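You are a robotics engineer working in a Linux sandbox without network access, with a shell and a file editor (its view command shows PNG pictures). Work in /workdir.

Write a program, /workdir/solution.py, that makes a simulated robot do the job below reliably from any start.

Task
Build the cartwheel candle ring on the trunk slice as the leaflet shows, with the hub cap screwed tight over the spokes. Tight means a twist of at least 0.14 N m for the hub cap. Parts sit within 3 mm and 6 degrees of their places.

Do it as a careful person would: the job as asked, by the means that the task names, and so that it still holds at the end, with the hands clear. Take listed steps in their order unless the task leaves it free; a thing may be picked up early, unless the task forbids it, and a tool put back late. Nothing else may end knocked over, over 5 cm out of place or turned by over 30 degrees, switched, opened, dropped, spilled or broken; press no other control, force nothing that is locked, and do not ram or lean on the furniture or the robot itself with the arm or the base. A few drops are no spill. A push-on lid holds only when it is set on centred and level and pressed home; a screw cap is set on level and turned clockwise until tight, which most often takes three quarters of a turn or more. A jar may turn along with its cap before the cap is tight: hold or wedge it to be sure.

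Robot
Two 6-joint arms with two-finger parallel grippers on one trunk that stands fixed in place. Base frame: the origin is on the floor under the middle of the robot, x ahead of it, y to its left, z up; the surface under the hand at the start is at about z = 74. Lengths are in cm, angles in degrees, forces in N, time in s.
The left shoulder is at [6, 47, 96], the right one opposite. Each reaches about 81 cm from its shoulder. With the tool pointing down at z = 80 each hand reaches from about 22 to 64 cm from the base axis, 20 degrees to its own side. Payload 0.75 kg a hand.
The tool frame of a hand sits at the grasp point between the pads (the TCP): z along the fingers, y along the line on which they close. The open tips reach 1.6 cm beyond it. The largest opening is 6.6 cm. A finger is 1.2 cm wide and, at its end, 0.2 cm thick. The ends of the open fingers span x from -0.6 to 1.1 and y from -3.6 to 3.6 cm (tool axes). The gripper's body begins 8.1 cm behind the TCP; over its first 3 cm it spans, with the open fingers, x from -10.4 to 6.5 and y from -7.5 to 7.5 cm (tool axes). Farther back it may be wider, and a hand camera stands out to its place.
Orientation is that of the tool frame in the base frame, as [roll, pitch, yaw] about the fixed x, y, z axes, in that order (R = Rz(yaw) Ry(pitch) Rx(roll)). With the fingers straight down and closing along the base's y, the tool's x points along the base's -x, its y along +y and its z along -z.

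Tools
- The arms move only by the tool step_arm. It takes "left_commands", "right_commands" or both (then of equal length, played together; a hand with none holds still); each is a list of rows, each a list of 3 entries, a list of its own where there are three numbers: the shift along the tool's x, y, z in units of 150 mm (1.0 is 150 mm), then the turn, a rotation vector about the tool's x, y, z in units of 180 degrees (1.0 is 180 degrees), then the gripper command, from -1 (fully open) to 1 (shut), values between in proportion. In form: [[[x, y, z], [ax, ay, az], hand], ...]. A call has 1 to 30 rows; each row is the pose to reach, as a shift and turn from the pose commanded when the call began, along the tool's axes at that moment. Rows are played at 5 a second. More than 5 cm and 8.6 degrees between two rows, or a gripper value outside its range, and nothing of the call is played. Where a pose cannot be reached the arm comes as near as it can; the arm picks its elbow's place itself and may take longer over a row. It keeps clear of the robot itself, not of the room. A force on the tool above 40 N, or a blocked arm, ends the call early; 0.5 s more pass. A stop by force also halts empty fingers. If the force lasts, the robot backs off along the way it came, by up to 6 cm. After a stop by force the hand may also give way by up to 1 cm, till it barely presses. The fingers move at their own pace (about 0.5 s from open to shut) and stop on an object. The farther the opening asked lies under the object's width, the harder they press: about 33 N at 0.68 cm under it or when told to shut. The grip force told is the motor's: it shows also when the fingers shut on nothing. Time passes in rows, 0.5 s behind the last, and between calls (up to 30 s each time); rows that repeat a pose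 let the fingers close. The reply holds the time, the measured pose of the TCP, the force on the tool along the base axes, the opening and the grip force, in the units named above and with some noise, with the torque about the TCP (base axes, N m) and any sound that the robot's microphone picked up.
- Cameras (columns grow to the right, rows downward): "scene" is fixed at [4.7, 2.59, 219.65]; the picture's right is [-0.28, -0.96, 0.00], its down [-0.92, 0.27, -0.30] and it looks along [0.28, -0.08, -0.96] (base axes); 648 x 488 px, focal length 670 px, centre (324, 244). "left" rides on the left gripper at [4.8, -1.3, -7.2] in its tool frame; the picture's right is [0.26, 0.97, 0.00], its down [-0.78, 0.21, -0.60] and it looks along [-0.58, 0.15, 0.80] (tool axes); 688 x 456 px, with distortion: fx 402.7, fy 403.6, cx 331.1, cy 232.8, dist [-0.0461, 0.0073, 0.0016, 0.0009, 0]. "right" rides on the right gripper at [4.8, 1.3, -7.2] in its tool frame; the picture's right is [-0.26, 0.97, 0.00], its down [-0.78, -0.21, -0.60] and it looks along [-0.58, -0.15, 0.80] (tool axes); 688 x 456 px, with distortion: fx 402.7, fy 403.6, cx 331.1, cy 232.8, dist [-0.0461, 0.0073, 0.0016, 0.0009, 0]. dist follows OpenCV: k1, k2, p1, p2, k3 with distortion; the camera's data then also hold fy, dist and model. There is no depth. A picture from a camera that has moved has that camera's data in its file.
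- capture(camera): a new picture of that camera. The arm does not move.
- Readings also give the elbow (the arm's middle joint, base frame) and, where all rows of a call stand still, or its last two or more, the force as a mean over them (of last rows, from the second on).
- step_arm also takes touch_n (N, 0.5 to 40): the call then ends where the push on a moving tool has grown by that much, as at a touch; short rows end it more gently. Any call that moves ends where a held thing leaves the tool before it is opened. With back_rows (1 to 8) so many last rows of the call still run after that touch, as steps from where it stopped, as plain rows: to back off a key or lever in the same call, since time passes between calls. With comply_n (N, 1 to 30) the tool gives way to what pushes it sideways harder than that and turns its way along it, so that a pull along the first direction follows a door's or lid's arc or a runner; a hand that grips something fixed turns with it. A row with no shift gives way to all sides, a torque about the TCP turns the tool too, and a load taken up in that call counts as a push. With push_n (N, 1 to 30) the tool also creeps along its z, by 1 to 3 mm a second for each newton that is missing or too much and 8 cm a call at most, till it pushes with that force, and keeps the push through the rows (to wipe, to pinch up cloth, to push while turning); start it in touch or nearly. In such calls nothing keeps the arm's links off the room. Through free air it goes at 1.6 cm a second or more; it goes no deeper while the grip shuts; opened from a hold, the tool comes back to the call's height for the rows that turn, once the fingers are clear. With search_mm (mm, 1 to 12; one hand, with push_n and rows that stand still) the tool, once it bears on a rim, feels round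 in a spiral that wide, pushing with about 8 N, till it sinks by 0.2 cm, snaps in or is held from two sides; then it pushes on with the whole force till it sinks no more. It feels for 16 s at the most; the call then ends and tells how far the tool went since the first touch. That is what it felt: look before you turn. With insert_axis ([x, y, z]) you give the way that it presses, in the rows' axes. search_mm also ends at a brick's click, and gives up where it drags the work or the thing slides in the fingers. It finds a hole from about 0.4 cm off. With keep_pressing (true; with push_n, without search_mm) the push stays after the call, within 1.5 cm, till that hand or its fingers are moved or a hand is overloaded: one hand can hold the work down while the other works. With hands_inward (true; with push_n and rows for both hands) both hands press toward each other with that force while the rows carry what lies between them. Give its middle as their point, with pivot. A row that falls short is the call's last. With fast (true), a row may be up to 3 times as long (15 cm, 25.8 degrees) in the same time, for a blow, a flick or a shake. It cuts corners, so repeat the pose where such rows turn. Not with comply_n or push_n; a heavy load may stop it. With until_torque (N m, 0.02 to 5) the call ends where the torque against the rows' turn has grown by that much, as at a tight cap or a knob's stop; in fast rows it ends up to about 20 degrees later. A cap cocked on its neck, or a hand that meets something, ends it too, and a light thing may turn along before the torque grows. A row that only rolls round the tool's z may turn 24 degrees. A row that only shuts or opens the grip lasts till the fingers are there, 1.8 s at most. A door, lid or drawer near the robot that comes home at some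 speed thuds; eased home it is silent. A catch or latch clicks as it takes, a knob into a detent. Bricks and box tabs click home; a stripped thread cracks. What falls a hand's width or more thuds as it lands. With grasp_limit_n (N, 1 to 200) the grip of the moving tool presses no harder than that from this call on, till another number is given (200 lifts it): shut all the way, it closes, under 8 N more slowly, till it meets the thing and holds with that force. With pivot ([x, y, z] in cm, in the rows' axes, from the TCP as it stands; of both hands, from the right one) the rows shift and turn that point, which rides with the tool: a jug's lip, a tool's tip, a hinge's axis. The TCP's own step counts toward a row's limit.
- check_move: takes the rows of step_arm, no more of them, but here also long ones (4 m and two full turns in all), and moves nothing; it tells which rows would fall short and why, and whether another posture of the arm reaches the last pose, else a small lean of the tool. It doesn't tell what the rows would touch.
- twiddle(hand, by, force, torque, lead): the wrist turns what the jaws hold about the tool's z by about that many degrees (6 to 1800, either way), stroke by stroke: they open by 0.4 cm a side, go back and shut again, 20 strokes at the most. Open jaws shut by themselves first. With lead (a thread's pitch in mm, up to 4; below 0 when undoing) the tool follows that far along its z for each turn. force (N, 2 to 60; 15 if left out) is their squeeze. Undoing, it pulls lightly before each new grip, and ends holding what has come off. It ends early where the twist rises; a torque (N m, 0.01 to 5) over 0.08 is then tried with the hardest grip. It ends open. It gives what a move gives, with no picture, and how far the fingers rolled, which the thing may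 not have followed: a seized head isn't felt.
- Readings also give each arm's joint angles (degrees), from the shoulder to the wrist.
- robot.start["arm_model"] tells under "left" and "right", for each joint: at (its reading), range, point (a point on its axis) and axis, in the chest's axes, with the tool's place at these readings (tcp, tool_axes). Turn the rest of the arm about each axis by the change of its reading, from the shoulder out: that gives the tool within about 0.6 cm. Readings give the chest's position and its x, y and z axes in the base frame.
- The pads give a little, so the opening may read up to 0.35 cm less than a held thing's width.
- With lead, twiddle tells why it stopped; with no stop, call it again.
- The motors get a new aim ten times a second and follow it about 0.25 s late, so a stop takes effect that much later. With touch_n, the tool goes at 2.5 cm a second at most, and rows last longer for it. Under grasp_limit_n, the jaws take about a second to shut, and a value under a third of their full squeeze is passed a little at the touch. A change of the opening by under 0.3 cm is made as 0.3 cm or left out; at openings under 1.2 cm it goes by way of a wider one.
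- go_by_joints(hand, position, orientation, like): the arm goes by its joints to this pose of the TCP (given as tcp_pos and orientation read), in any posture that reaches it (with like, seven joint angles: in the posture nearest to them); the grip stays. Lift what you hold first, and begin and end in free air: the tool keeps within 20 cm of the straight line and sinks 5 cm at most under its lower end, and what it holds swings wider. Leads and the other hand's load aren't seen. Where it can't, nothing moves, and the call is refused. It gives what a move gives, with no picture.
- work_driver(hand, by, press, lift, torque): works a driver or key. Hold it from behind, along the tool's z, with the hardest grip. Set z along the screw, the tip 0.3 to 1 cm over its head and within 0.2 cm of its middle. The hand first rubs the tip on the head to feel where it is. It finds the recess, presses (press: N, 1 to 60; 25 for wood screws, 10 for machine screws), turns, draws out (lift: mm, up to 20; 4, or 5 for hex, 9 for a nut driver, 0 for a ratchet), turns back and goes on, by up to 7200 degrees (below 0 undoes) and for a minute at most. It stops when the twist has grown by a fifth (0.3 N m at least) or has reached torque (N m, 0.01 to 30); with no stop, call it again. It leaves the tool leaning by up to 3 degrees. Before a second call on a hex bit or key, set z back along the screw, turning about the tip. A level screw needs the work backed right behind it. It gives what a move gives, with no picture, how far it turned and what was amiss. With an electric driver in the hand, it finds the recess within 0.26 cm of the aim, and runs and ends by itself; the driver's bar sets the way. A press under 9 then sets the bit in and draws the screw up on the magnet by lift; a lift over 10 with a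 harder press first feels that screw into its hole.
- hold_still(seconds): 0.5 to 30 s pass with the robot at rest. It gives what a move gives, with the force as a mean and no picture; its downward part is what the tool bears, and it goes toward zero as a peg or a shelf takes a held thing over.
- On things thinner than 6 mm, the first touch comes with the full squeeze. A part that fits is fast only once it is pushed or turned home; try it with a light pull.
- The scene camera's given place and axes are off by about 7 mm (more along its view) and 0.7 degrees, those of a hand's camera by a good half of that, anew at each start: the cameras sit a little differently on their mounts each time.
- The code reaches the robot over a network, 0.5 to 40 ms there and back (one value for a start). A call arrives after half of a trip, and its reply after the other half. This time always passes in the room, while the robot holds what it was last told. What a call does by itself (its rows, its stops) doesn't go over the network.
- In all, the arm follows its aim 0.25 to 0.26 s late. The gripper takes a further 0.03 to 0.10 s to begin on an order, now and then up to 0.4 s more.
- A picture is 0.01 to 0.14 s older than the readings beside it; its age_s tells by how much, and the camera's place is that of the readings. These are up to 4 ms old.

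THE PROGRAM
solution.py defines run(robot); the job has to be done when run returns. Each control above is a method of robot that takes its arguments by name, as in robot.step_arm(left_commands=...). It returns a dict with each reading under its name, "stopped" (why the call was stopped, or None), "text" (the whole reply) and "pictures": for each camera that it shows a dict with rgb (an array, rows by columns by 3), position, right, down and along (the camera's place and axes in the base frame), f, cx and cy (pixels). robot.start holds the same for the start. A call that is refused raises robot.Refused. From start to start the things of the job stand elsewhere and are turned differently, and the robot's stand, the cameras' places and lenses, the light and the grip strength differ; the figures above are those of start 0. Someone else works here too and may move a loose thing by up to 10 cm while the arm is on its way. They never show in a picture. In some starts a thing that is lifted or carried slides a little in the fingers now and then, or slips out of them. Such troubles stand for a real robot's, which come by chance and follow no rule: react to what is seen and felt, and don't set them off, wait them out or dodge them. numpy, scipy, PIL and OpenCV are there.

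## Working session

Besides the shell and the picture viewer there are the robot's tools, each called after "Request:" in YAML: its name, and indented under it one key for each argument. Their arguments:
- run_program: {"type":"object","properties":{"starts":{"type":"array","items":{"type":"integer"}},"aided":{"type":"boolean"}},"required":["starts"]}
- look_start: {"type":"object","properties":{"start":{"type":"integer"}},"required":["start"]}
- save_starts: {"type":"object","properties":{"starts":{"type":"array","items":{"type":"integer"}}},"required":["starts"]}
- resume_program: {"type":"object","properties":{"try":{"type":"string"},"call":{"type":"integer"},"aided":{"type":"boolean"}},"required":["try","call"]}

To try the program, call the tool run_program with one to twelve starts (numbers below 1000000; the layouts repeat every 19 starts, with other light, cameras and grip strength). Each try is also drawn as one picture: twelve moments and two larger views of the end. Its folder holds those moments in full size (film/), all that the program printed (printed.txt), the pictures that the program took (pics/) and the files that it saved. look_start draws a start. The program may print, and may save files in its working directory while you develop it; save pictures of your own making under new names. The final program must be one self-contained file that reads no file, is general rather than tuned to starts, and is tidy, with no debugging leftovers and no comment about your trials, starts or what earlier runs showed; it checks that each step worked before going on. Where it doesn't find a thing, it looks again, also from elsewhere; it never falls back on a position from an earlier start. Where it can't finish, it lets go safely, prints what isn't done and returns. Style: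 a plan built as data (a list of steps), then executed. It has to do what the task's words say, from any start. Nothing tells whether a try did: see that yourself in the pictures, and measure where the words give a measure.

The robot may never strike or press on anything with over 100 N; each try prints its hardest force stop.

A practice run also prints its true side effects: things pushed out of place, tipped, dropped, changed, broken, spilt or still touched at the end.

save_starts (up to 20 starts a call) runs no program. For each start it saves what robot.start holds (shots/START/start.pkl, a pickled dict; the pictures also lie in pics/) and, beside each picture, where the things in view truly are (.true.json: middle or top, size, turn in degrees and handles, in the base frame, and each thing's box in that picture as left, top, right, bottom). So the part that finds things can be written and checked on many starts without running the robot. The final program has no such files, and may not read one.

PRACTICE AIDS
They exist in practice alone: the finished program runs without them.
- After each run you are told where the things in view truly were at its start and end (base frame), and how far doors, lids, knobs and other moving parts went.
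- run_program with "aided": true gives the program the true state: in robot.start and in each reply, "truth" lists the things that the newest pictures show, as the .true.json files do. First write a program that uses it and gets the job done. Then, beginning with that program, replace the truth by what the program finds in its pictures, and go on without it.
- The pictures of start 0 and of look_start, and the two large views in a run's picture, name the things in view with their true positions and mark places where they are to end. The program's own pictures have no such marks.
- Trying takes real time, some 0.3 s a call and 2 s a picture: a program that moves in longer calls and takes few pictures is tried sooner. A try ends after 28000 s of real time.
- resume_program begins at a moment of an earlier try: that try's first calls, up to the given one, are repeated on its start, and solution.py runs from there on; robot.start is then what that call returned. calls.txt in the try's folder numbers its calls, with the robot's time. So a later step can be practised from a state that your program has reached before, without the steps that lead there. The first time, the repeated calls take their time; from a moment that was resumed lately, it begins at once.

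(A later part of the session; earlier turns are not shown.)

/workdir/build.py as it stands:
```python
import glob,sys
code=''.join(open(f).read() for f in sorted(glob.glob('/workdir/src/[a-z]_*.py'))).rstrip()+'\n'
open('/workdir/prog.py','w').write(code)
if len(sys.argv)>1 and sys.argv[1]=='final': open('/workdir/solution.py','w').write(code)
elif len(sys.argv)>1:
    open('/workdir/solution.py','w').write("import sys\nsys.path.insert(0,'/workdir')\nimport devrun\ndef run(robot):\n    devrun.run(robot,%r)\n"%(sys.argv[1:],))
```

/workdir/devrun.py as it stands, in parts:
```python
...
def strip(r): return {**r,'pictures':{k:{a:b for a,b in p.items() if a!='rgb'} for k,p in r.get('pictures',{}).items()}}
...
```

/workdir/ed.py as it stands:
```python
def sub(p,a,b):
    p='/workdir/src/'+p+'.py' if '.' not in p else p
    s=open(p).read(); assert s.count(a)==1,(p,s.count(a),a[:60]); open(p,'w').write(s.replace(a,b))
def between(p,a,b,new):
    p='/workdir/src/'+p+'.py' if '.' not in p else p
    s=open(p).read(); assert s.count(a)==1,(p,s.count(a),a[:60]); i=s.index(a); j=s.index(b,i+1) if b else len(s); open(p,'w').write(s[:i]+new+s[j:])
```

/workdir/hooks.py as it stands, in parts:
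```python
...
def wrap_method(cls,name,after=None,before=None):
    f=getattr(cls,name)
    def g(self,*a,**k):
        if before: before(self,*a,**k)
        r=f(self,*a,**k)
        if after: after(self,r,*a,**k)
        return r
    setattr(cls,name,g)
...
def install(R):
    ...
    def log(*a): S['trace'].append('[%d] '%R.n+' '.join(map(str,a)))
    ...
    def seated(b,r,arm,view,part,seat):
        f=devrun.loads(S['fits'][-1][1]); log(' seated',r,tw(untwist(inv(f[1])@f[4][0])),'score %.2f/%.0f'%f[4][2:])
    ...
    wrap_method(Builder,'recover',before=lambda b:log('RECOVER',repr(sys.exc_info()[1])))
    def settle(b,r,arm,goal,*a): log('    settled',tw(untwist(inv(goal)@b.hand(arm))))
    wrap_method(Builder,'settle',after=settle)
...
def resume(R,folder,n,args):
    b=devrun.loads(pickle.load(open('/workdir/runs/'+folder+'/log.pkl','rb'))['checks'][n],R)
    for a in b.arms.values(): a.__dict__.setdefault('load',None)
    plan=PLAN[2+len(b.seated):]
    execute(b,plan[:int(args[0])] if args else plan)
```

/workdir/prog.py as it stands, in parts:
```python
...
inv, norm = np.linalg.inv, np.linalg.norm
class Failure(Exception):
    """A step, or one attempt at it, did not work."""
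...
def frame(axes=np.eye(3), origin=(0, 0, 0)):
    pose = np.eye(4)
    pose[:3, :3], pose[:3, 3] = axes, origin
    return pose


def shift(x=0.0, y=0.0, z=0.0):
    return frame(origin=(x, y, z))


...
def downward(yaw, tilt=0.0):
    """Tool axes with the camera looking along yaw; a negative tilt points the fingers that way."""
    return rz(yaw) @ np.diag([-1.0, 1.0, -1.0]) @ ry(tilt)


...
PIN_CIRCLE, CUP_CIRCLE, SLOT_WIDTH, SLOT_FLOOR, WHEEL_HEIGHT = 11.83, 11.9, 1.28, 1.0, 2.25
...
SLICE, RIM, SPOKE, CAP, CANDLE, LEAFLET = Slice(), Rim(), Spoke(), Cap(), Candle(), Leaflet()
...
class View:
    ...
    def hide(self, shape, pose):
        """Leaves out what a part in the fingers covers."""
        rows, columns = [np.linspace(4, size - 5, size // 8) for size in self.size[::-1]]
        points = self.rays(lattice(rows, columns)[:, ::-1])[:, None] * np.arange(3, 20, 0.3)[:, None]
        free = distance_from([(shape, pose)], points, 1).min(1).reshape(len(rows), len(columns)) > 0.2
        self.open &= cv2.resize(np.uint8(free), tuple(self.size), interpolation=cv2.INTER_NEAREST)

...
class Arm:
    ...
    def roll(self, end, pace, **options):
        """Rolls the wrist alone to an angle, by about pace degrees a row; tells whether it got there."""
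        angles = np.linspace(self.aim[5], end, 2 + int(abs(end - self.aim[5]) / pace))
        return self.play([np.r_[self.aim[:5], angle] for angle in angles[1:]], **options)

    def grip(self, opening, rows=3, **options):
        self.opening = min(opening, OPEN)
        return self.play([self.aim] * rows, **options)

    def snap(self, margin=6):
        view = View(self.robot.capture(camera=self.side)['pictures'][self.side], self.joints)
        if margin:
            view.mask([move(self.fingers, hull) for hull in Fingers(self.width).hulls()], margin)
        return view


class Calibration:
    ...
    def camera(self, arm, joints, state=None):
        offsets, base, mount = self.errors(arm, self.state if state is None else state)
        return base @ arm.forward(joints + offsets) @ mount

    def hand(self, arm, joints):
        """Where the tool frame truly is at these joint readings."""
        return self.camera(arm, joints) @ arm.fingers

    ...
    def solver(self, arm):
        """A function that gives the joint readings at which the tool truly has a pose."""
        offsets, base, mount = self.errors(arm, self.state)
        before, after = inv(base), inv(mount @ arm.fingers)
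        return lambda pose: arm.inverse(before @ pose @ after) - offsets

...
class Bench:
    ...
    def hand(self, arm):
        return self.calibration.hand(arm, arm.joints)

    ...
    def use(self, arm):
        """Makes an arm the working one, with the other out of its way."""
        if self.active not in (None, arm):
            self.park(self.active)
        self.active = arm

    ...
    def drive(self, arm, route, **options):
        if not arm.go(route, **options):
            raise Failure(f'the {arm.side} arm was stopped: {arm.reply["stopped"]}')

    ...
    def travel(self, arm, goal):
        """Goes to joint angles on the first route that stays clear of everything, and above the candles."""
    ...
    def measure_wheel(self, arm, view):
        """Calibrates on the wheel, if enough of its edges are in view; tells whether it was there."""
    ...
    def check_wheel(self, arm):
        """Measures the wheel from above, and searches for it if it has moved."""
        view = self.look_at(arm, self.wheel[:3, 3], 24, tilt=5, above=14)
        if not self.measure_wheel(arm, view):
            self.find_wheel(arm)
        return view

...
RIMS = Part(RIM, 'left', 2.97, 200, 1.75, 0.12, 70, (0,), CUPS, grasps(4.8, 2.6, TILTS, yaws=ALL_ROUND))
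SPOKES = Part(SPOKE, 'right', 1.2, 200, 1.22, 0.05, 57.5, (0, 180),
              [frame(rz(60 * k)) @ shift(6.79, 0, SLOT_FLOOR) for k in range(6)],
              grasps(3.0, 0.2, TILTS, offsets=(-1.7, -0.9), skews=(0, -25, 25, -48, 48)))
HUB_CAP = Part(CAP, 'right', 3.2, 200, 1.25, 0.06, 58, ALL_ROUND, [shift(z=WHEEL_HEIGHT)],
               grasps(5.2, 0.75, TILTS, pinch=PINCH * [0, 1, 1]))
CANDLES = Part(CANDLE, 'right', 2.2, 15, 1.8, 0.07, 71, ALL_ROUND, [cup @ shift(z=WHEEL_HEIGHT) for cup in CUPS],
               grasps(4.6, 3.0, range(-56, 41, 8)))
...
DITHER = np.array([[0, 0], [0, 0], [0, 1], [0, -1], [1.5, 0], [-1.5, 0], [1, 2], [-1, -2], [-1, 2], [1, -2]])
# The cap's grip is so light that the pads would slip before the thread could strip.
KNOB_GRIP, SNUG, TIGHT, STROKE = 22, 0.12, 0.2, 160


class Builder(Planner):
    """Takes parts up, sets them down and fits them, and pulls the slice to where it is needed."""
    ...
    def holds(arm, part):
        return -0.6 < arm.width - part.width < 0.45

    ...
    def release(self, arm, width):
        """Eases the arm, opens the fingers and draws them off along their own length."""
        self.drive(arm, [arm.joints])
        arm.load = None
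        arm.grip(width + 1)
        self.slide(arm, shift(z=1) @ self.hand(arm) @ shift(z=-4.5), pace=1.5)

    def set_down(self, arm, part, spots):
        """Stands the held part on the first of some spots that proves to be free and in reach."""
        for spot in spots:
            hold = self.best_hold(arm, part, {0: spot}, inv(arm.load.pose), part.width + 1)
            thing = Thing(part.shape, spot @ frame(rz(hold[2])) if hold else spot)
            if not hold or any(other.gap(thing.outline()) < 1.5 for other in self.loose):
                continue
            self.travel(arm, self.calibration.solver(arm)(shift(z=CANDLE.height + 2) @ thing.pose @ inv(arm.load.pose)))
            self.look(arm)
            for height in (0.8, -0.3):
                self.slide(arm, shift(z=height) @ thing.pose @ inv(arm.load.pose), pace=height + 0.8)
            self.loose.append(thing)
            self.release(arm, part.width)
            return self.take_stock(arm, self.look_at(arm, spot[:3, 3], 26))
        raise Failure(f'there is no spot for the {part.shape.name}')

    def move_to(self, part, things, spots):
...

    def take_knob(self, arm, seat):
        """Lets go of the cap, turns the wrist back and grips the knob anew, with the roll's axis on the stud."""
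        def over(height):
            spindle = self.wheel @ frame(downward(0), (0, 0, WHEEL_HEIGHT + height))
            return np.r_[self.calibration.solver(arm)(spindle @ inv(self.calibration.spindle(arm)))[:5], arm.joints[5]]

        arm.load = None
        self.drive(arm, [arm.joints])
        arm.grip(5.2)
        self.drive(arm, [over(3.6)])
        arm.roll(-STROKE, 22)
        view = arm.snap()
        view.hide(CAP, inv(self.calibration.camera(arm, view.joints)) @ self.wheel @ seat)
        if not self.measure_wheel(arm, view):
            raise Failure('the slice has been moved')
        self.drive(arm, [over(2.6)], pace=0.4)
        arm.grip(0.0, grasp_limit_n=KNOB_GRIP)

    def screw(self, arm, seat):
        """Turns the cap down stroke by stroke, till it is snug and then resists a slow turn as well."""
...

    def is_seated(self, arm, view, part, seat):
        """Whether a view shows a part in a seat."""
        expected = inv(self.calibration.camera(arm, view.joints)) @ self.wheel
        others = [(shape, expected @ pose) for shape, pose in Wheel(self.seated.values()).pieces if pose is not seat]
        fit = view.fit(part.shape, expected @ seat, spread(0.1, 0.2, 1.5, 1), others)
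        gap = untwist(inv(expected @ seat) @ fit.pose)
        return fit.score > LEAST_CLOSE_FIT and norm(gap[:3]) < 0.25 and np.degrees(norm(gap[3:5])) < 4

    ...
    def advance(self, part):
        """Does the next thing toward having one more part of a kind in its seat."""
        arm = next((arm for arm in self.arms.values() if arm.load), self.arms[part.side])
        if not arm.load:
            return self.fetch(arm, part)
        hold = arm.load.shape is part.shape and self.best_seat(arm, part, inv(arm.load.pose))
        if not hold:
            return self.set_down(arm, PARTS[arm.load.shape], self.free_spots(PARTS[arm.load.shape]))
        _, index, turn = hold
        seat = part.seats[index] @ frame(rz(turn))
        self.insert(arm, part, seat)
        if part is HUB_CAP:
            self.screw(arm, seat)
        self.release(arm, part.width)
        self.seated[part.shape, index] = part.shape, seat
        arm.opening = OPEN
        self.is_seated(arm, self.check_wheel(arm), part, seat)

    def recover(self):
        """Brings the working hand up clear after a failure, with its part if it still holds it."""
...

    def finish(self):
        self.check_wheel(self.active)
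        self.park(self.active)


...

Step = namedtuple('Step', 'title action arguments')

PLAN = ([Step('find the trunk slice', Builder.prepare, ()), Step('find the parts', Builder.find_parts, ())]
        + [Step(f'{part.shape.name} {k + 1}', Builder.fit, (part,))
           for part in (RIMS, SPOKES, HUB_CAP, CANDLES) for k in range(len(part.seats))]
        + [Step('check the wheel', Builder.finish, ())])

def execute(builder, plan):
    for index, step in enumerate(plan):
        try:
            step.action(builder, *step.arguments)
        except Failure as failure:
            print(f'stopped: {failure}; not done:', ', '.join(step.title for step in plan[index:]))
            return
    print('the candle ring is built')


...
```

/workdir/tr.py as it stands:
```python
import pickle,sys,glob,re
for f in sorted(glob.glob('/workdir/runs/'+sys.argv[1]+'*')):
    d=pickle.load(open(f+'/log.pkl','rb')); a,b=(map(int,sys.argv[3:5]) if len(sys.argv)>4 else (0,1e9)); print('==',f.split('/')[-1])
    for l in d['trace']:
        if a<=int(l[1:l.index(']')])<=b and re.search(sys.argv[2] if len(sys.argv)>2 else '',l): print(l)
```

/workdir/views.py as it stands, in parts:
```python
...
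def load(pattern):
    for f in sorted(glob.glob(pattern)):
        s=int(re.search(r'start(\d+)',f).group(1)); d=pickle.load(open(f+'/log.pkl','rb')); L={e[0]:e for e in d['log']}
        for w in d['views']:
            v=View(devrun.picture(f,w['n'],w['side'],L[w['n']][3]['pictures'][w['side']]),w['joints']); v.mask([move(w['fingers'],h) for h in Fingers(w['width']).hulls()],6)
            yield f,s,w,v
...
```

```bash
cd /workdir && grep -v '^ cap.* 0.00 wheel' runs/023_start2/printed.txt | cut -c1-330 | head -70; python3 tr.py 023 '' 394 560 | cut -c1-150 | head -50
```

```text
 cap [0.01 0.07 0.44] 0.42 wheel [ 35.15   0.55  77.33 -60.88]
roll 12 True q6 159.7 w 3.15 g 20 tq 0.04 [-4.9, -6.6, 2.7]
 cap [-0.08  0.05  0.29] 0.32 wheel [ 35.17   0.57  77.34 -60.87]
roll 12 True q6 159.5 w 3.04 g 19 tq 0.07 [-4.1, -6.2, 0.0]
 cap [-0.07  0.04  0.16] 0.35 wheel [ 35.16   0.57  77.34 -60.87]
roll 12 True q6 159.5 w 3.15 g 20 tq 0.08 [-4.6, -6.1, 0.9]
 cap [-0.08  0.04  0.07] 0.37 wheel [ 35.16   0.57  77.34 -60.87]
roll 12 True q6 159.5 w 3.11 g 19 tq 0.07 [5.0, 7.7, 3.0]
 cap [-0.06  0.03 -0.02] 0.37 wheel [ 35.16   0.57  77.34 -60.87]
   [453] STOP stopped in row 16 (right hand): the torque grew by the amount asked; the commanded pose is now the measured one
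roll 12 False q6 3.2 w 3.04 g 19 tq -0.25 [-1.0, 0.3, -0.1]
3.04 | right_grip_force: 19.4 | right_joint angles: [57.4, 51.1, 0.0, 55.3, 1.3, 75.7, 3.2] | right_elbow: [20.61, -24.2, 110.2] | right joints allow a turn about the tool's z of: [170.0, -170.0] | chest position: [0.01, -0.01, 95.99] | chest axes: [[1.0, 0.0, 0.0], [0.0, 1.0, 0.0], [0.0, 0.0, 1.0]] | stopped in row 16 (right ha
 cap [-0.06  0.05 -0.09] 0.37 wheel [ 35.16   0.57  77.34 -60.86]
   [461] STOP stopped in row 7 (right hand): the torque grew by the amount asked; the commanded pose is now the measured one
roll 1.6 False q6 -156.1 w 3.11 g 20 tq -0.03 [6.2, 10.8, 1.5]
.11 | right_grip_force: 19.5 | right_joint angles: [57.3, 50.0, 0.0, 55.2, 1.1, 75.2, -156.2] | right_elbow: [20.5, -24.5, 110.71] | right joints allow a turn about the tool's z of: [330.0, -10.0] | chest position: [0.01, -0.01, 95.99] | chest axes: [[1.0, 0.0, 0.0], [0.0, 1.0, 0.0], [0.0, 0.0, 1.0]] | stopped in row 7 (right ha
 cap [-0.06  0.03 -0.1 ] 0.34 wheel [ 35.16   0.58  77.34 -60.86]
22 19.5 2.66 -0.5:0.08/1.3 0.1:0.15/1.7 1.0:0.16/1.8 2.0:0.20/1.8 2.9:0.21/1.9 3.9:0.18/1.9 4.7:0.24/2.1 5.6:0.27/2.2 9.5:0.19/1.3 11.9:0.16/1.9 15.7:0.08/1.1 17.9:0.18/1.9 22.1:0.02/0.7 24.8:0.05/1.0
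   [484] STOP stopped in row 3 (right hand): the held thing left the tool; the commanded pose is now the measured one
trying again: the right arm was stopped: stopped in row 3 (right hand): the held thing left the tool; the commanded pose is now the measured one
stopped: a hub cap could not be fitted; not done: hub cap 1, candle 1
calls 738 pics 139 simt 985 real 482 cpu 33
== 023_start2
[394] checkpoint hub cap 9 t 0
[394] pick hub cap right [ 28. -46.] tilt 0 cost 2.6 open 5.2 
[402]     settled (-0.10 -0.04 0.03|-0.1 -0.2 -0.1)
[405]  insert at 56
[407]   load 1 w 3.11 (-0.01 0.00 0.00|0.0 -1.7 -0.0) score 0.30/13
[409]   load 2 w 3.11 (0.07 0.01 -0.06|0.0 -0.2 -0.0) score 0.42/18
[410]     gap 0.01 -0.01 1.73 F 2
[411]     gap 0.01 -0.02 0.77 F 3
[412]     gap -0.00 -0.01 0.79 F 3
[413]     gap 0.06 -0.04 0.49 F 12
[418]   wheel True (-0.06 0.06 0.04|-0.0 0.1 0.2) score 0.29/125
[426]   wheel True (0.00 -0.00 0.00|0.0 0.0 0.0) score 0.30/132
[434]   wheel True (0.01 0.00 -0.01|0.0 -0.0 0.0) score 0.30/130
[458]   wheel True (-0.00 0.00 -0.01|0.0 0.0 0.0) score 0.30/145
[484] RECOVER Failure('the right arm was stopped: stopped in row 3 (right hand): the held thing left the tool; the commanded pose is now the measured 
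[486] checkpoint hub cap 9 t 685
[504] survey ccc [ 19. -62.  88.  68.]
[504] checkpoint hub cap 9 t 706
[522] survey ccc [ 19. -62.  88.  68.]
[522] checkpoint hub cap 9 t 728
[540] survey ccc [ 19. -62.  88.  68.]
[540] checkpoint hub cap 9 t 749
[558] survey ccc [ 19. -62.  88.  68.]
[558] checkpoint hub cap 9 t 771
```

```bash
cd /workdir && cat > solution.py <<'E'
def run(robot):
    def rep(tag,r): print(tag,r['stopped'] and r['stopped'][:70],'q6',r['right_joint angles'][6],'w',r['right_gripper_width'],'g',r['right_grip_force'],'tq',r['right_torque'][2],[l for l in r['text'].split('\n') if 'sound' in l.lower() or 'crack' in l.lower()])
    for tq in (.2,.3,.4,.55,.8):
        robot.step_arm(right_commands=[[[0,0,0],[0,0,0],-.5]]*3)
        rep('grip',robot.step_arm(right_commands=[[[0,0,0],[0,0,0],1]]*4,grasp_limit_n=200))
        rep(tq,robot.step_arm(right_commands=[[[0,0,0],[0,0,k*1.5/180],1] for k in range(1,17)],until_torque=tq))
E
```

```text
(no output)
```

Request:
resume_program:
  try: "023_start2"
  call: 461

```text
start 2: the program ran to its end; ended at 684 s after 15 calls; force stops 0; side effects: cartwheel cap is still touched; picture: runs/024_start2/film.png
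truly, at the start (base frame, cm): trunk slice middle [38.0, 6.3, 77.5], turned 178.0 degrees; rim piece middle [27.4, 41.2, 76.0], turned -176.0 degrees; red candle middle [26.6, -20.2, 77.6], turned 134.0 degrees; rim piece middle [38.5, 39.5, 76.0], turned -3.0 degrees; red candle middle [51.0, -33.3, 77.6], turned -99.0 degrees; rim piece middle [53.8, 36.2, 76.0], turned -19.0 degrees; red candle middle [34.1, -28.7, 77.6], turned 142.0 degrees; wheel spoke middle [39.5, -13.8, 74.6], turned 9.0 degrees; wheel spoke middle [40.6, -36.2, 74.6], turned -168.0 degrees; wheel spoke middle [52.3, -14.7, 74.6], turned 151.0 degrees; wheel spoke middle [62.8, -37.7, 74.6], turned -122.0 degrees; wheel spoke middle [41.1, -23.7, 74.6], turned -16.0 degrees; wheel spoke middle [54.3, -28.4, 74.6], turned 168.0 degrees; hub cap middle [27.5, -46.0, 75.3], turned 6.0 degrees; leaflet middle [74.6, 10.3, 87.3], turned -87.0 degrees
truly, at the end (base frame, cm): trunk slice middle [34.7, 0.0, 77.5], turned 179.0 degrees; rim piece middle [26.8, 4.9, 79.4], turned 149.0 degrees; red candle middle [26.6, -20.2, 77.6], turned 134.0 degrees; rim piece middle [42.9, 4.5, 79.4], turned 29.0 degrees; red candle middle [51.0, -33.3, 77.6], turned -99.0 degrees; rim piece middle [34.5, -9.3, 79.4], turned -91.0 degrees; red candle middle [34.1, -28.7, 77.6], turned 142.0 degrees; wheel spoke middle [31.2, -5.7, 79.0], turned 59.0 degrees; wheel spoke middle [38.3, 5.8, 79.0], turned -122.0 degrees; wheel spoke middle [27.9, 0.2, 79.0], turned 178.0 degrees; wheel spoke middle [41.5, -0.1, 79.0], turned 179.0 degrees; wheel spoke middle [37.9, -6.0, 79.0], turned 119.0 degrees; wheel spoke middle [31.5, 6.0, 79.0], turned 118.0 degrees; hub cap middle [34.7, 0.0, 80.9], turned 68.0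 degrees; leaflet middle [74.6, 10.3, 87.3], turned -87.0 degrees
grip None q6 -156.2 w 3.08 g 32.9 tq -0.01 []
0.2 stopped in row 4 (right hand): the torque grew by the amount asked; th q6 -154.7 w 3.08 g 32.5 tq -0.09 []
grip None q6 -155.0 w 3.08 g 33.2 tq 0.02 []
0.3 stopped in row 4 (right hand): the torque grew by the amount asked; th q6 -153.3 w 3.08 g 32.2 tq -0.05 []
grip None q6 -153.3 w 3.08 g 33.5 tq 0.01 []
0.4 stopped in row 12 (right hand): the held thing left the tool; the comm q6 -137.7 w 0.0 g 25.6 tq -0.03 []
grip None q6 -137.7 w 0.0 g 26.1 tq 0.0 []
0.55 None q6 -113.8 w 0.0 g 25.8 tq -0.03 []
grip None q6 -113.7 w 0.0 g 25.9 tq -0.02 []
0.8 None q6 -89.6 w 0.0 g 25.7 tq 0.02 []
```

```bash
cd /workdir && python3 - <<'E'
from ed import *
sub('g_handling','''# The cap's grip is so light that the pads would slip before the thread could strip.
KNOB_GRIP, SNUG, TIGHT, STROKE = 22, 0.12, 0.2, 160
''','''# The hub cap: its thread's length, the grip and half the wrist's stroke for running it down, and two twists in N m.
THREAD, KNOB_GRIP, STROKE, SNUG, TIGHT = 0.45, 22, 160, 0.12, 0.2
''')
between('g_handling','    def take_knob(self','    def is_seated','''    def take_knob(self, arm, force):
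        """Grips the cap's knob with the wrist turned far back and the axis of its roll on the stud."""
        def over(height, roll):
            spindle = self.wheel @ frame(downward(0), (0, 0, WHEEL_HEIGHT + height))
            return np.r_[self.calibration.solver(arm)(spindle @ inv(self.calibration.spindle(arm)))[:5], roll]

        if norm((self.hand(arm) - self.wheel)[:3, 3]) > 7:
            self.travel(arm, over(6, -STROKE))
        else:
            self.drive(arm, [arm.joints])
            arm.grip(5.2)
            self.drive(arm, [over(3.6, arm.joints[5])])
            arm.roll(-STROKE, 22)
        view, before = arm.snap(), self.wheel
        view.hide(CAP, inv(self.calibration.camera(arm, view.joints)) @ self.wheel @ self.seated[CAP, 0][1])
        if not self.measure_wheel(arm, view) or norm((self.wheel - before)[:2, 3]) > 1:
            self.recover()
            self.check_wheel(arm)
            raise Failure('the slice has been moved')
        self.drive(arm, [over(2.6, -STROKE)], pace=0.4)
        arm.grip(0.0, grasp_limit_n=force)
        if not self.holds(arm, HUB_CAP):
            raise Failure('the knob of the hub cap is not in the fingers')

''')
sub('g_handling','''        if part is HUB_CAP:
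            self.screw(arm, seat)
        self.release(arm, part.width)
        self.seated[part.shape, index] = part.shape, seat
''','''        self.release(arm, part.width)
        seat = seat @ shift(z=THREAD * (part is HUB_CAP))
        self.seated[part.shape, index] = part.shape, seat
''')
sub('g_handling','''    def finish(self):''','''    def tighten(self):
        """Turns the cap down stroke by stroke, till it is snug and then resists a slow turn as well."""
        arm, snug = self.arms[HUB_CAP.side], False
        self.use(arm)
        for _ in range(20):
            try:
                self.take_knob(arm, 200 if snug else KNOB_GRIP)
                if not snug:
                    snug = not arm.roll(STROKE, 12, until_torque=SNUG)
                elif arm.roll(40 - STROKE, 1.5, until_torque=TIGHT):
                    snug = False
                elif self.holds(arm, HUB_CAP):
                    self.release(arm, HUB_CAP.width)
                    self.seated[CAP, 0] = CAP, HUB_CAP.seats[0]
                    if self.is_seated(arm, self.check_wheel(arm), HUB_CAP, HUB_CAP.seats[0]):
                        return
            except Failure as failure:
                print(f'trying again: {failure}')
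                self.recover()
        raise Failure('the hub cap does not get tight on its seat')

    def finish(self):''')
between('z_run','PLAN = (','def execute','''

def fitting(part):
    return [Step(f'fit {part.shape.name} {k + 1} of {len(part.seats)}', Builder.fit, (part,))
            for k in range(len(part.seats))]


PLAN = [Step('find the trunk slice', Builder.prepare, ()),
        Step('find the parts', Builder.find_parts, ()),
        *fitting(RIMS),
        *fitting(SPOKES),
        *fitting(HUB_CAP),
        Step('tighten the hub cap', Builder.tighten, ()),
        *fitting(CANDLES),
        Step('check the wheel', Builder.finish, ())]


''')
sub('z_run',"'title action arguments')\n\n\n\ndef","'title action arguments')\n\n\ndef")
sub('/workdir/hooks.py',"plan=PLAN[2+len(b.seated):]","plan=PLAN[2+len(b.seated)+(len(b.seated)>9):]")
sub('/workdir/hooks.py',"    def settle(","""    wrap_method(Arm,'roll',after=lambda a,r,end,pace,**o:o and log('  roll',pace,r,'q6 %.0f w %.2f'%(a.joints[5],a.width)))
    def settle(""")
E
python3 build.py resume 019_start2 394
```

```text
(no output)
```

Request:
resume_program:
  try: "019_start2"
  call: 394

```text
start 2: the program ran to its end; ended at 916 s after 216 calls; force stops 0; side effects: none; picture: runs/025_start2/film.png
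truly, at the start (base frame, cm): trunk slice middle [38.0, 6.3, 77.5], turned 178.0 degrees; rim piece middle [27.4, 41.2, 76.0], turned -176.0 degrees; red candle middle [26.6, -20.2, 77.6], turned 134.0 degrees; rim piece middle [38.5, 39.5, 76.0], turned -3.0 degrees; red candle middle [51.0, -33.3, 77.6], turned -99.0 degrees; rim piece middle [53.8, 36.2, 76.0], turned -19.0 degrees; red candle middle [34.1, -28.7, 77.6], turned 142.0 degrees; wheel spoke middle [39.5, -13.8, 74.6], turned 9.0 degrees; wheel spoke middle [40.6, -36.2, 74.6], turned -168.0 degrees; wheel spoke middle [52.3, -14.7, 74.6], turned 151.0 degrees; wheel spoke middle [62.8, -37.7, 74.6], turned -122.0 degrees; wheel spoke middle [41.1, -23.7, 74.6], turned -16.0 degrees; wheel spoke middle [54.3, -28.4, 74.6], turned 168.0 degrees; hub cap middle [27.5, -46.0, 75.3], turned 6.0 degrees; leaflet middle [74.6, 10.3, 87.3], turned -87.0 degrees
truly, at the end (base frame, cm): trunk slice middle [35.0, 0.4, 77.5], turned 179.0 degrees; rim piece middle [27.1, 5.3, 79.4], turned 149.0 degrees; red candle middle [34.7, -11.4, 83.2], turned 133.0 degrees; rim piece middle [43.1, 4.9, 79.4], turned 29.0 degrees; red candle middle [45.3, 6.1, 83.2], turned 120.0 degrees; rim piece middle [34.9, -8.9, 79.4], turned -91.0 degrees; red candle middle [24.9, 6.6, 83.2], turned 128.0 degrees; wheel spoke middle [31.6, -5.4, 79.0], turned 59.0 degrees; wheel spoke middle [38.5, 6.2, 79.0], turned -121.0 degrees; wheel spoke middle [28.3, 0.6, 79.0], turned 178.0 degrees; wheel spoke middle [41.8, 0.3, 79.0], turned 179.0 degrees; wheel spoke middle [38.3, -5.6, 79.0], turned 119.0 degrees; wheel spoke middle [31.8, 6.4, 79.0], turned 119.0 degrees; hub cap middle [35.0, 0.4, 81.0], turned 76.0 degrees
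trying again: the knob of the hub cap is not in the fingers
trying again: the knob of the hub cap is not in the fingers
   [469] STOP stopped in row 14 (right hand): the torque grew by the amount asked; the commanded pose is now the measured one
   [477] STOP stopped in row 5 (right hand): the torque grew by the amount asked; the commanded pose is now the measured one
the candle ring is built
calls 610 pics 48 simt 916 real 516 cpu 9
```

```bash
cd /workdir && python3 tr.py 025 | cut -c1-150
```

```text
== 025_start2
[394] checkpoint hub cap 9 t 0
[394] pick hub cap right [ 28. -46.] tilt 0 cost 2.6 open 5.2 
[402]     settled (0.03 0.03 0.08|-0.2 -0.0 -0.5)
[405]  insert at 56
[410]     gap -0.12 0.15 1.80 F 1
[412]     gap -0.06 -0.01 1.61 F 3
[413]     gap 0.01 -0.01 0.78 F 3
[414]     gap 0.01 -0.01 0.78 F 3
[415]     gap 0.00 -0.04 0.40 F 14
[420] wheel at [ 35.15   0.55  77.32 -60.88]
[420]  seated True (-0.00 0.00 -0.02|0.0 -0.2 0.0) score 0.43/31
[422]   wheel True (-0.09 -0.00 0.01|-0.0 0.1 -0.1) score 0.29/151
[424] RECOVER Failure('the knob of the hub cap is not in the fingers')
[428]   wheel True (0.03 0.01 0.01|0.0 -0.0 -0.0) score 0.28/148
[430] RECOVER Failure('the knob of the hub cap is not in the fingers')
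[434]   wheel True (0.00 -0.02 0.01|-0.0 0.0 0.0) score 0.28/150
[437]   roll 12 True q6 160 w 3.15
[442]   wheel True (0.05 0.04 0.01|0.0 0.0 0.1) score 0.29/125
[445]   roll 12 True q6 159 w 3.04
[453]   roll 12 True q6 160 w 3.11
[458]   wheel True (-0.02 0.00 0.01|-0.0 0.0 0.0) score 0.29/123
[461]   roll 12 True q6 160 w 3.15
[466]   wheel True (0.01 0.01 -0.00|0.0 -0.0 0.0) score 0.28/120
[469]   roll 12 False q6 -8 w 3.04
[474]   wheel True (-0.01 0.00 -0.01|-0.0 -0.0 0.0) score 0.30/143
[477]   roll 1.5 False q6 -156 w 3.04
[482] wheel at [ 35.15   0.57  77.33 -60.88]
[482]  seated True (0.01 0.00 -0.05|0.1 0.2 -0.0) score 0.38/28
[482] checkpoint candle 10 t 694
[482] pick candle right [ 27. -20.] tilt 0 cost 1.5 open 4.6 
[490]     settled (-0.57 -0.14 -0.60|-0.3 -1.2 -0.1)
[493]   load 3 w 2.10 (-0.11 -0.00 -0.19|-0.7 -0.8 0.0) score 0.63/23
[493]  insert at 46
[498]     gap 0.24 0.23 2.76 F 3
[500]     gap 0.29 0.16 2.63 F 1
[502]     gap 0.09 0.14 2.47 F 2
[503]     gap 0.18 0.09 1.34 F 3
[504]     gap 0.17 0.08 1.37 F 3
[505]     gap 0.18 0.08 0.04 F 11
[510] wheel at [ 35.15   0.57  77.34 -60.87]
[510]  seated True (0.08 0.04 0.02|-0.3 -0.1 -0.0) score 0.59/19
[510] checkpoint candle 11 t 736
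[510] pick candle right [ 34. -29.] tilt 0 cost 1.8 open 4.6 
[518]     settled (-0.33 0.03 -0.20|-0.5 -0.4 0.4)
[521]   load 3 w 2.10 (-0.03 -0.00 -0.19|0.7 -0.9 -0.0) score 0.56/18
[521]  insert at 57
[526]     gap -0.31 0.25 2.41 F 2
[528]     gap -0.34 -0.11 1.89 F 5
[530]     gap -0.08 0.17 2.17 F -1
[531]     gap 0.10 0.05 1.56 F 4
[532]   load 1 w 2.10 (-0.00 0.00 -0.00|0.0 1.2 0.0) score 0.47/15
[532]     gap 0.03 0.05 1.57 F 4
[533]     gap 0.00 0.05 0.14 F 10
[538] wheel at [ 35.15   0.57  77.32 -60.89]
[538]  seated False (-0.00 0.00 0.00|-0.0 0.0 0.0) score 0.00/0
[538] checkpoint candle 12 t 779
[538] pick candle right [ 51. -33.] tilt 24 cost 4.5 open 4.6 
[541] JUMP right [ 16.44  65.09  27.37   2.32 113.31   1.4 ] [ 15.97  60.97  34.15   1.72 110.35   2.15]
[547]     settled (0.16 0.07 0.41|0.2 0.6 -0.0)
[550]  insert at 66
[556]     gap 0.09 0.08 1.77 F 7
[557]     gap -0.10 0.06 1.69 F 10
[558]   load 3 w 2.10 (0.21 -0.01 0.23|-0.6 -4.5 -0.2) score 0.66/7
[558]     gap -0.14 0.08 1.60 F 10
[560]   load 1 w 2.10 (-0.00 0.00 0.00|0.0 -1.0 0.0) score 0.66/7
[561]     gap 0.24 0.22 1.74 F -2
[563]     gap 0.07 0.10 2.37 F 0
[564]     gap -0.09 0.00 1.96 F 3
[567]     gap -0.04 0.22 1.77 F 4
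[569]     gap -0.04 0.15 1.75 F 9
[570]     gap -0.22 0.07 1.67 F 9
[571]   load 1 w 2.10 (-0.00 -0.00 0.00|-0.0 -2.4 -0.0) score 0.56/7
[571]     gap -0.08 0.07 1.67 F 9
[573]   load 2 w 2.06 (0.07 -0.01 0.00|0.0 -0.3 0.0) score 0.63/8
[574]     gap 0.12 0.06 1.86 F -5
[576]     gap -0.01 0.01 1.72 F 9
[577]     gap -0.18 0.01 1.69 F 10
[578]   load 1 w 2.06 (0.00 0.00 0.00|0.0 -2.8 0.0) score 0.41/7
[578]     gap -0.02 0.01 1.69 F 10
[580]   load 3 w 2.06 (-0.15 0.00 -0.14|0.0 -4.2 0.0) score 0.47/9
[581]     gap 0.15 0.26 2.01 F -5
[583]     gap 0.17 0.23 1.82 F 10
[585]     gap 0.10 0.19 1.82 F 10
[586]     gap -0.21 0.16 1.74 F 10
[588]   load 4 w 2.06 (-0.12 0.01 -0.16|-0.5 -13.3 -0.7) score 0.47/15
[590]     gap -0.05 0.16 2.26 F -7
[592]     gap -0.15 -0.09 1.75 F 7
[593]     gap -0.25 -0.02 1.68 F 10
[594]   load 3 w 2.06 (-0.01 0.00 0.01|0.5 -2.0 0.6) score 0.59/21
[594]     gap -0.13 -0.06 1.68 F 10
[597]     gap 0.20 0.22 1.89 F 9
[599]     gap 0.20 0.24 1.91 F 5
[600]     gap 0.25 -0.07 0.87 F 4
[601]     gap 0.26 -0.10 0.89 F 4
[602]     gap 0.15 -0.15 0.12 F 8
[607] wheel at [ 35.15   0.58  77.36 -60.87]
[607]  seated True (-0.02 -0.06 0.06|-0.0 -0.3 0.0) score 0.51/24
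[609] wheel at [ 35.15   0.58  77.36 -60.87]
```

View /workdir/runs/025_start2/film.png

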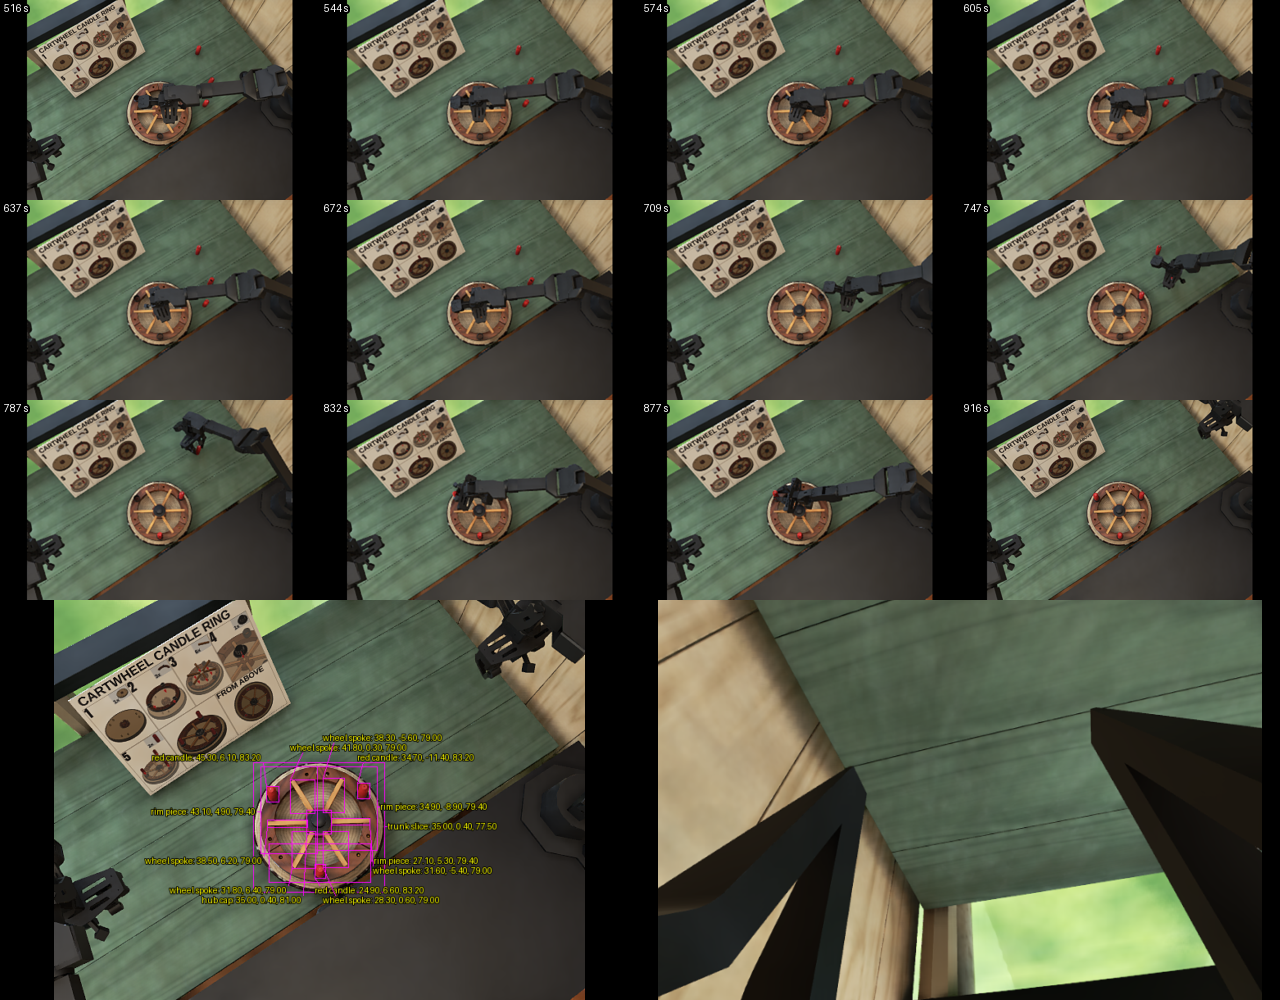

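```bash
cd /workdir && cat > calls.py <<'E'
"""calls.py RUN a b [side]: joint readings per call"""
import pickle,sys,glob,numpy as np
f=glob.glob('/workdir/runs/'+sys.argv[1]+'*')[0]; d=pickle.load(open(f+'/log.pkl','rb')); a,b=map(int,sys.argv[2:4])
for n,name,kw,r in d['log']:
    if a<=n<=b and name!='capture':
        if isinstance(r,str): print(n,name,'REFUSED',r); continue
        s=kw.get('hand') or ('left' if 'left_commands' in kw else 'right'); rows=kw.get(s+'_commands',[])
        extra=[l for l in r['text'].split('\n') if not l.startswith(('t:','left','right','chest'))]
        print(n,name[:4],s[0],len(rows),'t%.0f'%r['t'],r[s+'_tcp_pos'],np.delete(r[s+'_joint angles'],2).tolist(),'w',r[s+'_gripper_width'],'g',r[s+'_grip_force'],'F',np.round(r[s+'_contact_force']).astype(int).tolist(),' '.join(extra)[:150])
E
python3 calls.py 025 421 437; python3 calls.py 025 483 500;  python3 calls.py 025 539 563
```

```text
421 step r 22 t558 [35.3, -0.3, 85.25] [57.4, 48.5, 53.4, 1.2, 80.0, -160.2] w 6.61 g 0.0 F [-7, -12, 2] 
423 step r 12 t561 [35.42, -0.23, 82.24] [57.4, 50.7, 55.1, 1.2, 75.9, -159.9] w 6.61 g 0.0 F [0, -1, 2] 
424 step r 3 t563 [35.32, -0.26, 81.95] [57.5, 50.7, 55.8, 1.2, 75.2, -159.9] w 5.53 g 19.5 F [2, 4, 4] 
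425 step r 3 t565 [35.32, -0.25, 81.95] [57.5, 50.7, 55.8, 1.2, 75.2, -159.9] w 6.54 g 0.0 F [2, 1, 0] 
426 step r 9 t567 [35.24, -0.34, 86.7] [57.5, 47.7, 52.1, 1.2, 82.2, -159.9] w 6.54 g 0.2 F [2, 2, -5] 
427 step r 3 t568 [35.32, -0.29, 85.66] [57.5, 48.2, 53.2, 1.2, 80.3, -159.9] w 6.54 g 0.2 F [2, 3, 4] 
429 step r 12 t571 [35.5, -0.11, 82.07] [57.4, 51.3, 54.3, 1.2, 76.2, -160.1] w 6.54 g 0.1 F [0, 0, 3] 
430 step r 3 t573 [35.57, -0.07, 81.99] [57.4, 51.4, 54.2, 1.2, 76.0, -160.2] w 5.49 g 19.2 F [-2, -3, 4] 
431 step r 3 t574 [35.57, -0.06, 81.98] [57.4, 51.4, 54.2, 1.2, 76.0, -160.2] w 6.47 g 0.1 F [-1, 0, 1] 
432 step r 9 t577 [35.53, -0.07, 86.86] [57.4, 48.5, 50.3, 1.2, 82.9, -160.2] w 6.47 g 0.1 F [2, 2, -7] 
433 step r 3 t578 [35.37, -0.36, 85.35] [57.4, 48.4, 53.4, 1.2, 79.9, -159.9] w 6.47 g 0.0 F [4, 5, 3] 
435 step r 11 t581 [35.54, -0.24, 82.24] [57.3, 50.6, 55.3, 1.1, 75.5, -160.0] w 6.47 g 0.1 F [1, 3, 3] 
436 step r 3 t583 [35.43, -0.17, 82.17] [57.4, 50.7, 55.3, 1.2, 75.5, -160.1] w 3.15 g 19.5 F [-2, -6, 4] 
437 step r 27 t593 [35.39, -0.17, 82.05] [57.5, 50.9, 55.1, 1.3, 75.6, 159.6] w 3.15 g 19.1 F [-5, -6, 2] 
483 step r 9 t696 [21.82, -22.53, 90.69] [55.7, -1.6, 122.9, 2.3, 63.5, 10.2] w 4.55 g 0.1 F [5, 8, -1] 
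485 step r 5 t698 [27.45, -20.19, 84.67] [50.8, 11.5, 119.2, 1.1, 50.0, 5.7] w 4.55 g 0.0 F [-6, -5, 2] 
487 step r 10 t701 [27.64, -20.19, 79.29] [50.6, 19.2, 121.3, 1.3, 39.9, 5.8] w 4.55 g 0.1 F [1, 1, 3] 
488 step r 3 t702 [27.58, -20.27, 79.15] [50.6, 19.4, 121.3, 1.3, 40.0, 5.7] w 4.55 g 0.1 F [-2, -2, 2] 
489 step r 3 t703 [27.57, -20.25, 79.15] [50.6, 19.4, 121.2, 1.3, 40.1, 6.2] w 4.55 g 0.0 F [-1, -2, 4] 
490 step r 3 t704 [27.57, -20.24, 79.18] [50.6, 19.4, 121.1, 1.3, 40.3, 6.1] w 4.55 g 0.1 F [2, 1, 3] 
491 step r 3 t706 [27.44, -20.32, 79.07] [50.7, 19.6, 121.1, 1.3, 40.7, 6.2] w 2.1 g 12.4 F [-5, -5, 3] 
492 step r 8 t709 [27.76, -19.85, 82.56] [50.7, 14.4, 120.3, 1.4, 44.7, 5.7] w 2.1 g 12.0 F [0, 1, -7] 
494 step r 9 t711 [35.17, -11.41, 88.52] [50.4, 26.9, 85.9, 0.6, 68.8, 6.8] w 2.1 g 12.7 F [-7, -7, 1] 
496 step r 4 t712 [35.38, -11.26, 88.11] [50.4, 27.4, 85.8, 0.4, 68.0, 6.8] w 2.1 g 12.8 F [-6, -6, 2] 
498 step r 11 t715 [35.57, -11.16, 87.4] [50.3, 28.2, 85.9, 0.4, 66.9, 6.7] w 2.1 g 12.8 F [0, 1, 3] 
499 step r 5 t717 [35.59, -11.18, 88.42] [50.3, 27.0, 85.9, 0.3, 67.4, 6.8] w 2.1 g 12.8 F [4, 4, -6] 
500 step r 16 t721 [35.67, -11.19, 87.27] [50.1, 28.3, 86.0, 0.6, 66.7, 6.7] w 2.1 g 12.5 F [-2, -3, 1] 
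539 step r 11 t782 [45.59, -31.94, 89.74] [19.7, 22.7, 90.4, 2.5, 73.6, 5.0] w 4.58 g 0.0 F [12, 4, -2] 
541 step r 6 t784 [54.72, -31.85, 83.91] [16.4, 65.0, 27.6, 2.4, 113.1, 1.4] w 4.58 g 0.1 F [-16, -4, 0] 
542 go_b r 0 t785 [53.73, -32.6, 82.59] [16.0, 63.4, 34.1, 2.0, 110.5, 2.0] w 4.58 g 0.0 F [24, 8, -3] 
544 step r 8 t787 [51.57, -33.31, 78.24] [16.0, 58.3, 52.6, 1.7, 96.3, 1.8] w 4.58 g 0.1 F [20, 6, -6] 
545 step r 3 t788 [51.88, -33.1, 78.57] [16.0, 58.0, 52.3, 1.9, 96.0, 1.7] w 4.58 g 0.1 F [20, 6, -5] 
546 step r 3 t790 [51.8, -33.15, 78.63] [16.0, 58.0, 52.3, 1.9, 96.3, 1.7] w 4.58 g 0.1 F [9, 2, -4] 
547 step r 3 t791 [51.64, -33.2, 78.46] [16.0, 57.8, 53.0, 1.9, 95.8, 1.3] w 4.58 g 0.0 F [16, 5, -4] 
548 step r 3 t793 [51.65, -33.26, 78.63] [16.0, 57.7, 52.9, 1.7, 96.1, 1.3] w 2.1 g 12.5 F [13, 3, 0] 
549 step r 6 t795 [51.51, -33.42, 80.72] [16.0, 55.7, 52.7, 1.4, 98.8, 1.8] w 2.1 g 12.6 F [4, 1, -7] 
551 step r 30 t802 [46.16, 3.21, 86.63] [52.5, 54.0, 42.7, -4.1, 63.7, -161.8] w 2.1 g 12.3 F [-12, -13, 0] 
552 step r 3 t803 [45.25, 4.66, 85.65] [54.0, 54.4, 44.0, -4.4, 60.0, -167.2] w 2.1 g 13.1 F [-3, -2, 2] 
554 step r 4 t804 [45.41, 4.97, 85.99] [53.9, 54.5, 43.5, -4.1, 59.6, -168.0] w 2.1 g 12.4 F [9, 14, -2] 
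556 step r 21 t809 [45.58, 5.01, 85.34] [53.9, 55.2, 43.4, -4.4, 58.9, -167.7] w 2.1 g 12.8 F [-8, -11, 7] 
557 step r 4 t810 [45.68, 5.13, 85.25] [53.9, 55.2, 43.6, -4.4, 58.1, -167.7] w 2.1 g 13.2 F [2, 3, 10] 
559 step r 6 t812 [45.26, 4.52, 85.83] [54.0, 49.7, 54.2, -5.4, 49.7, -166.0] w 2.1 g 12.9 F [13, 18, -3] 
561 step r 6 t814 [45.36, 4.47, 85.28] [54.0, 49.2, 56.6, -6.0, 46.5, -166.0] w 2.1 g 12.7 F [12, 17, -2] 
562 step r 4 t815 [45.36, 4.55, 85.92] [54.0, 49.0, 55.7, -5.8, 47.7, -166.1] w 2.1 g 13.2 F [2, 5, -6] 
563 step r 10 t818 [45.41, 4.64, 85.9] [54.0, 49.0, 56.0, -5.9, 46.9, -165.1] w 2.1 g 12.6 F [2, 2, 0] 
```

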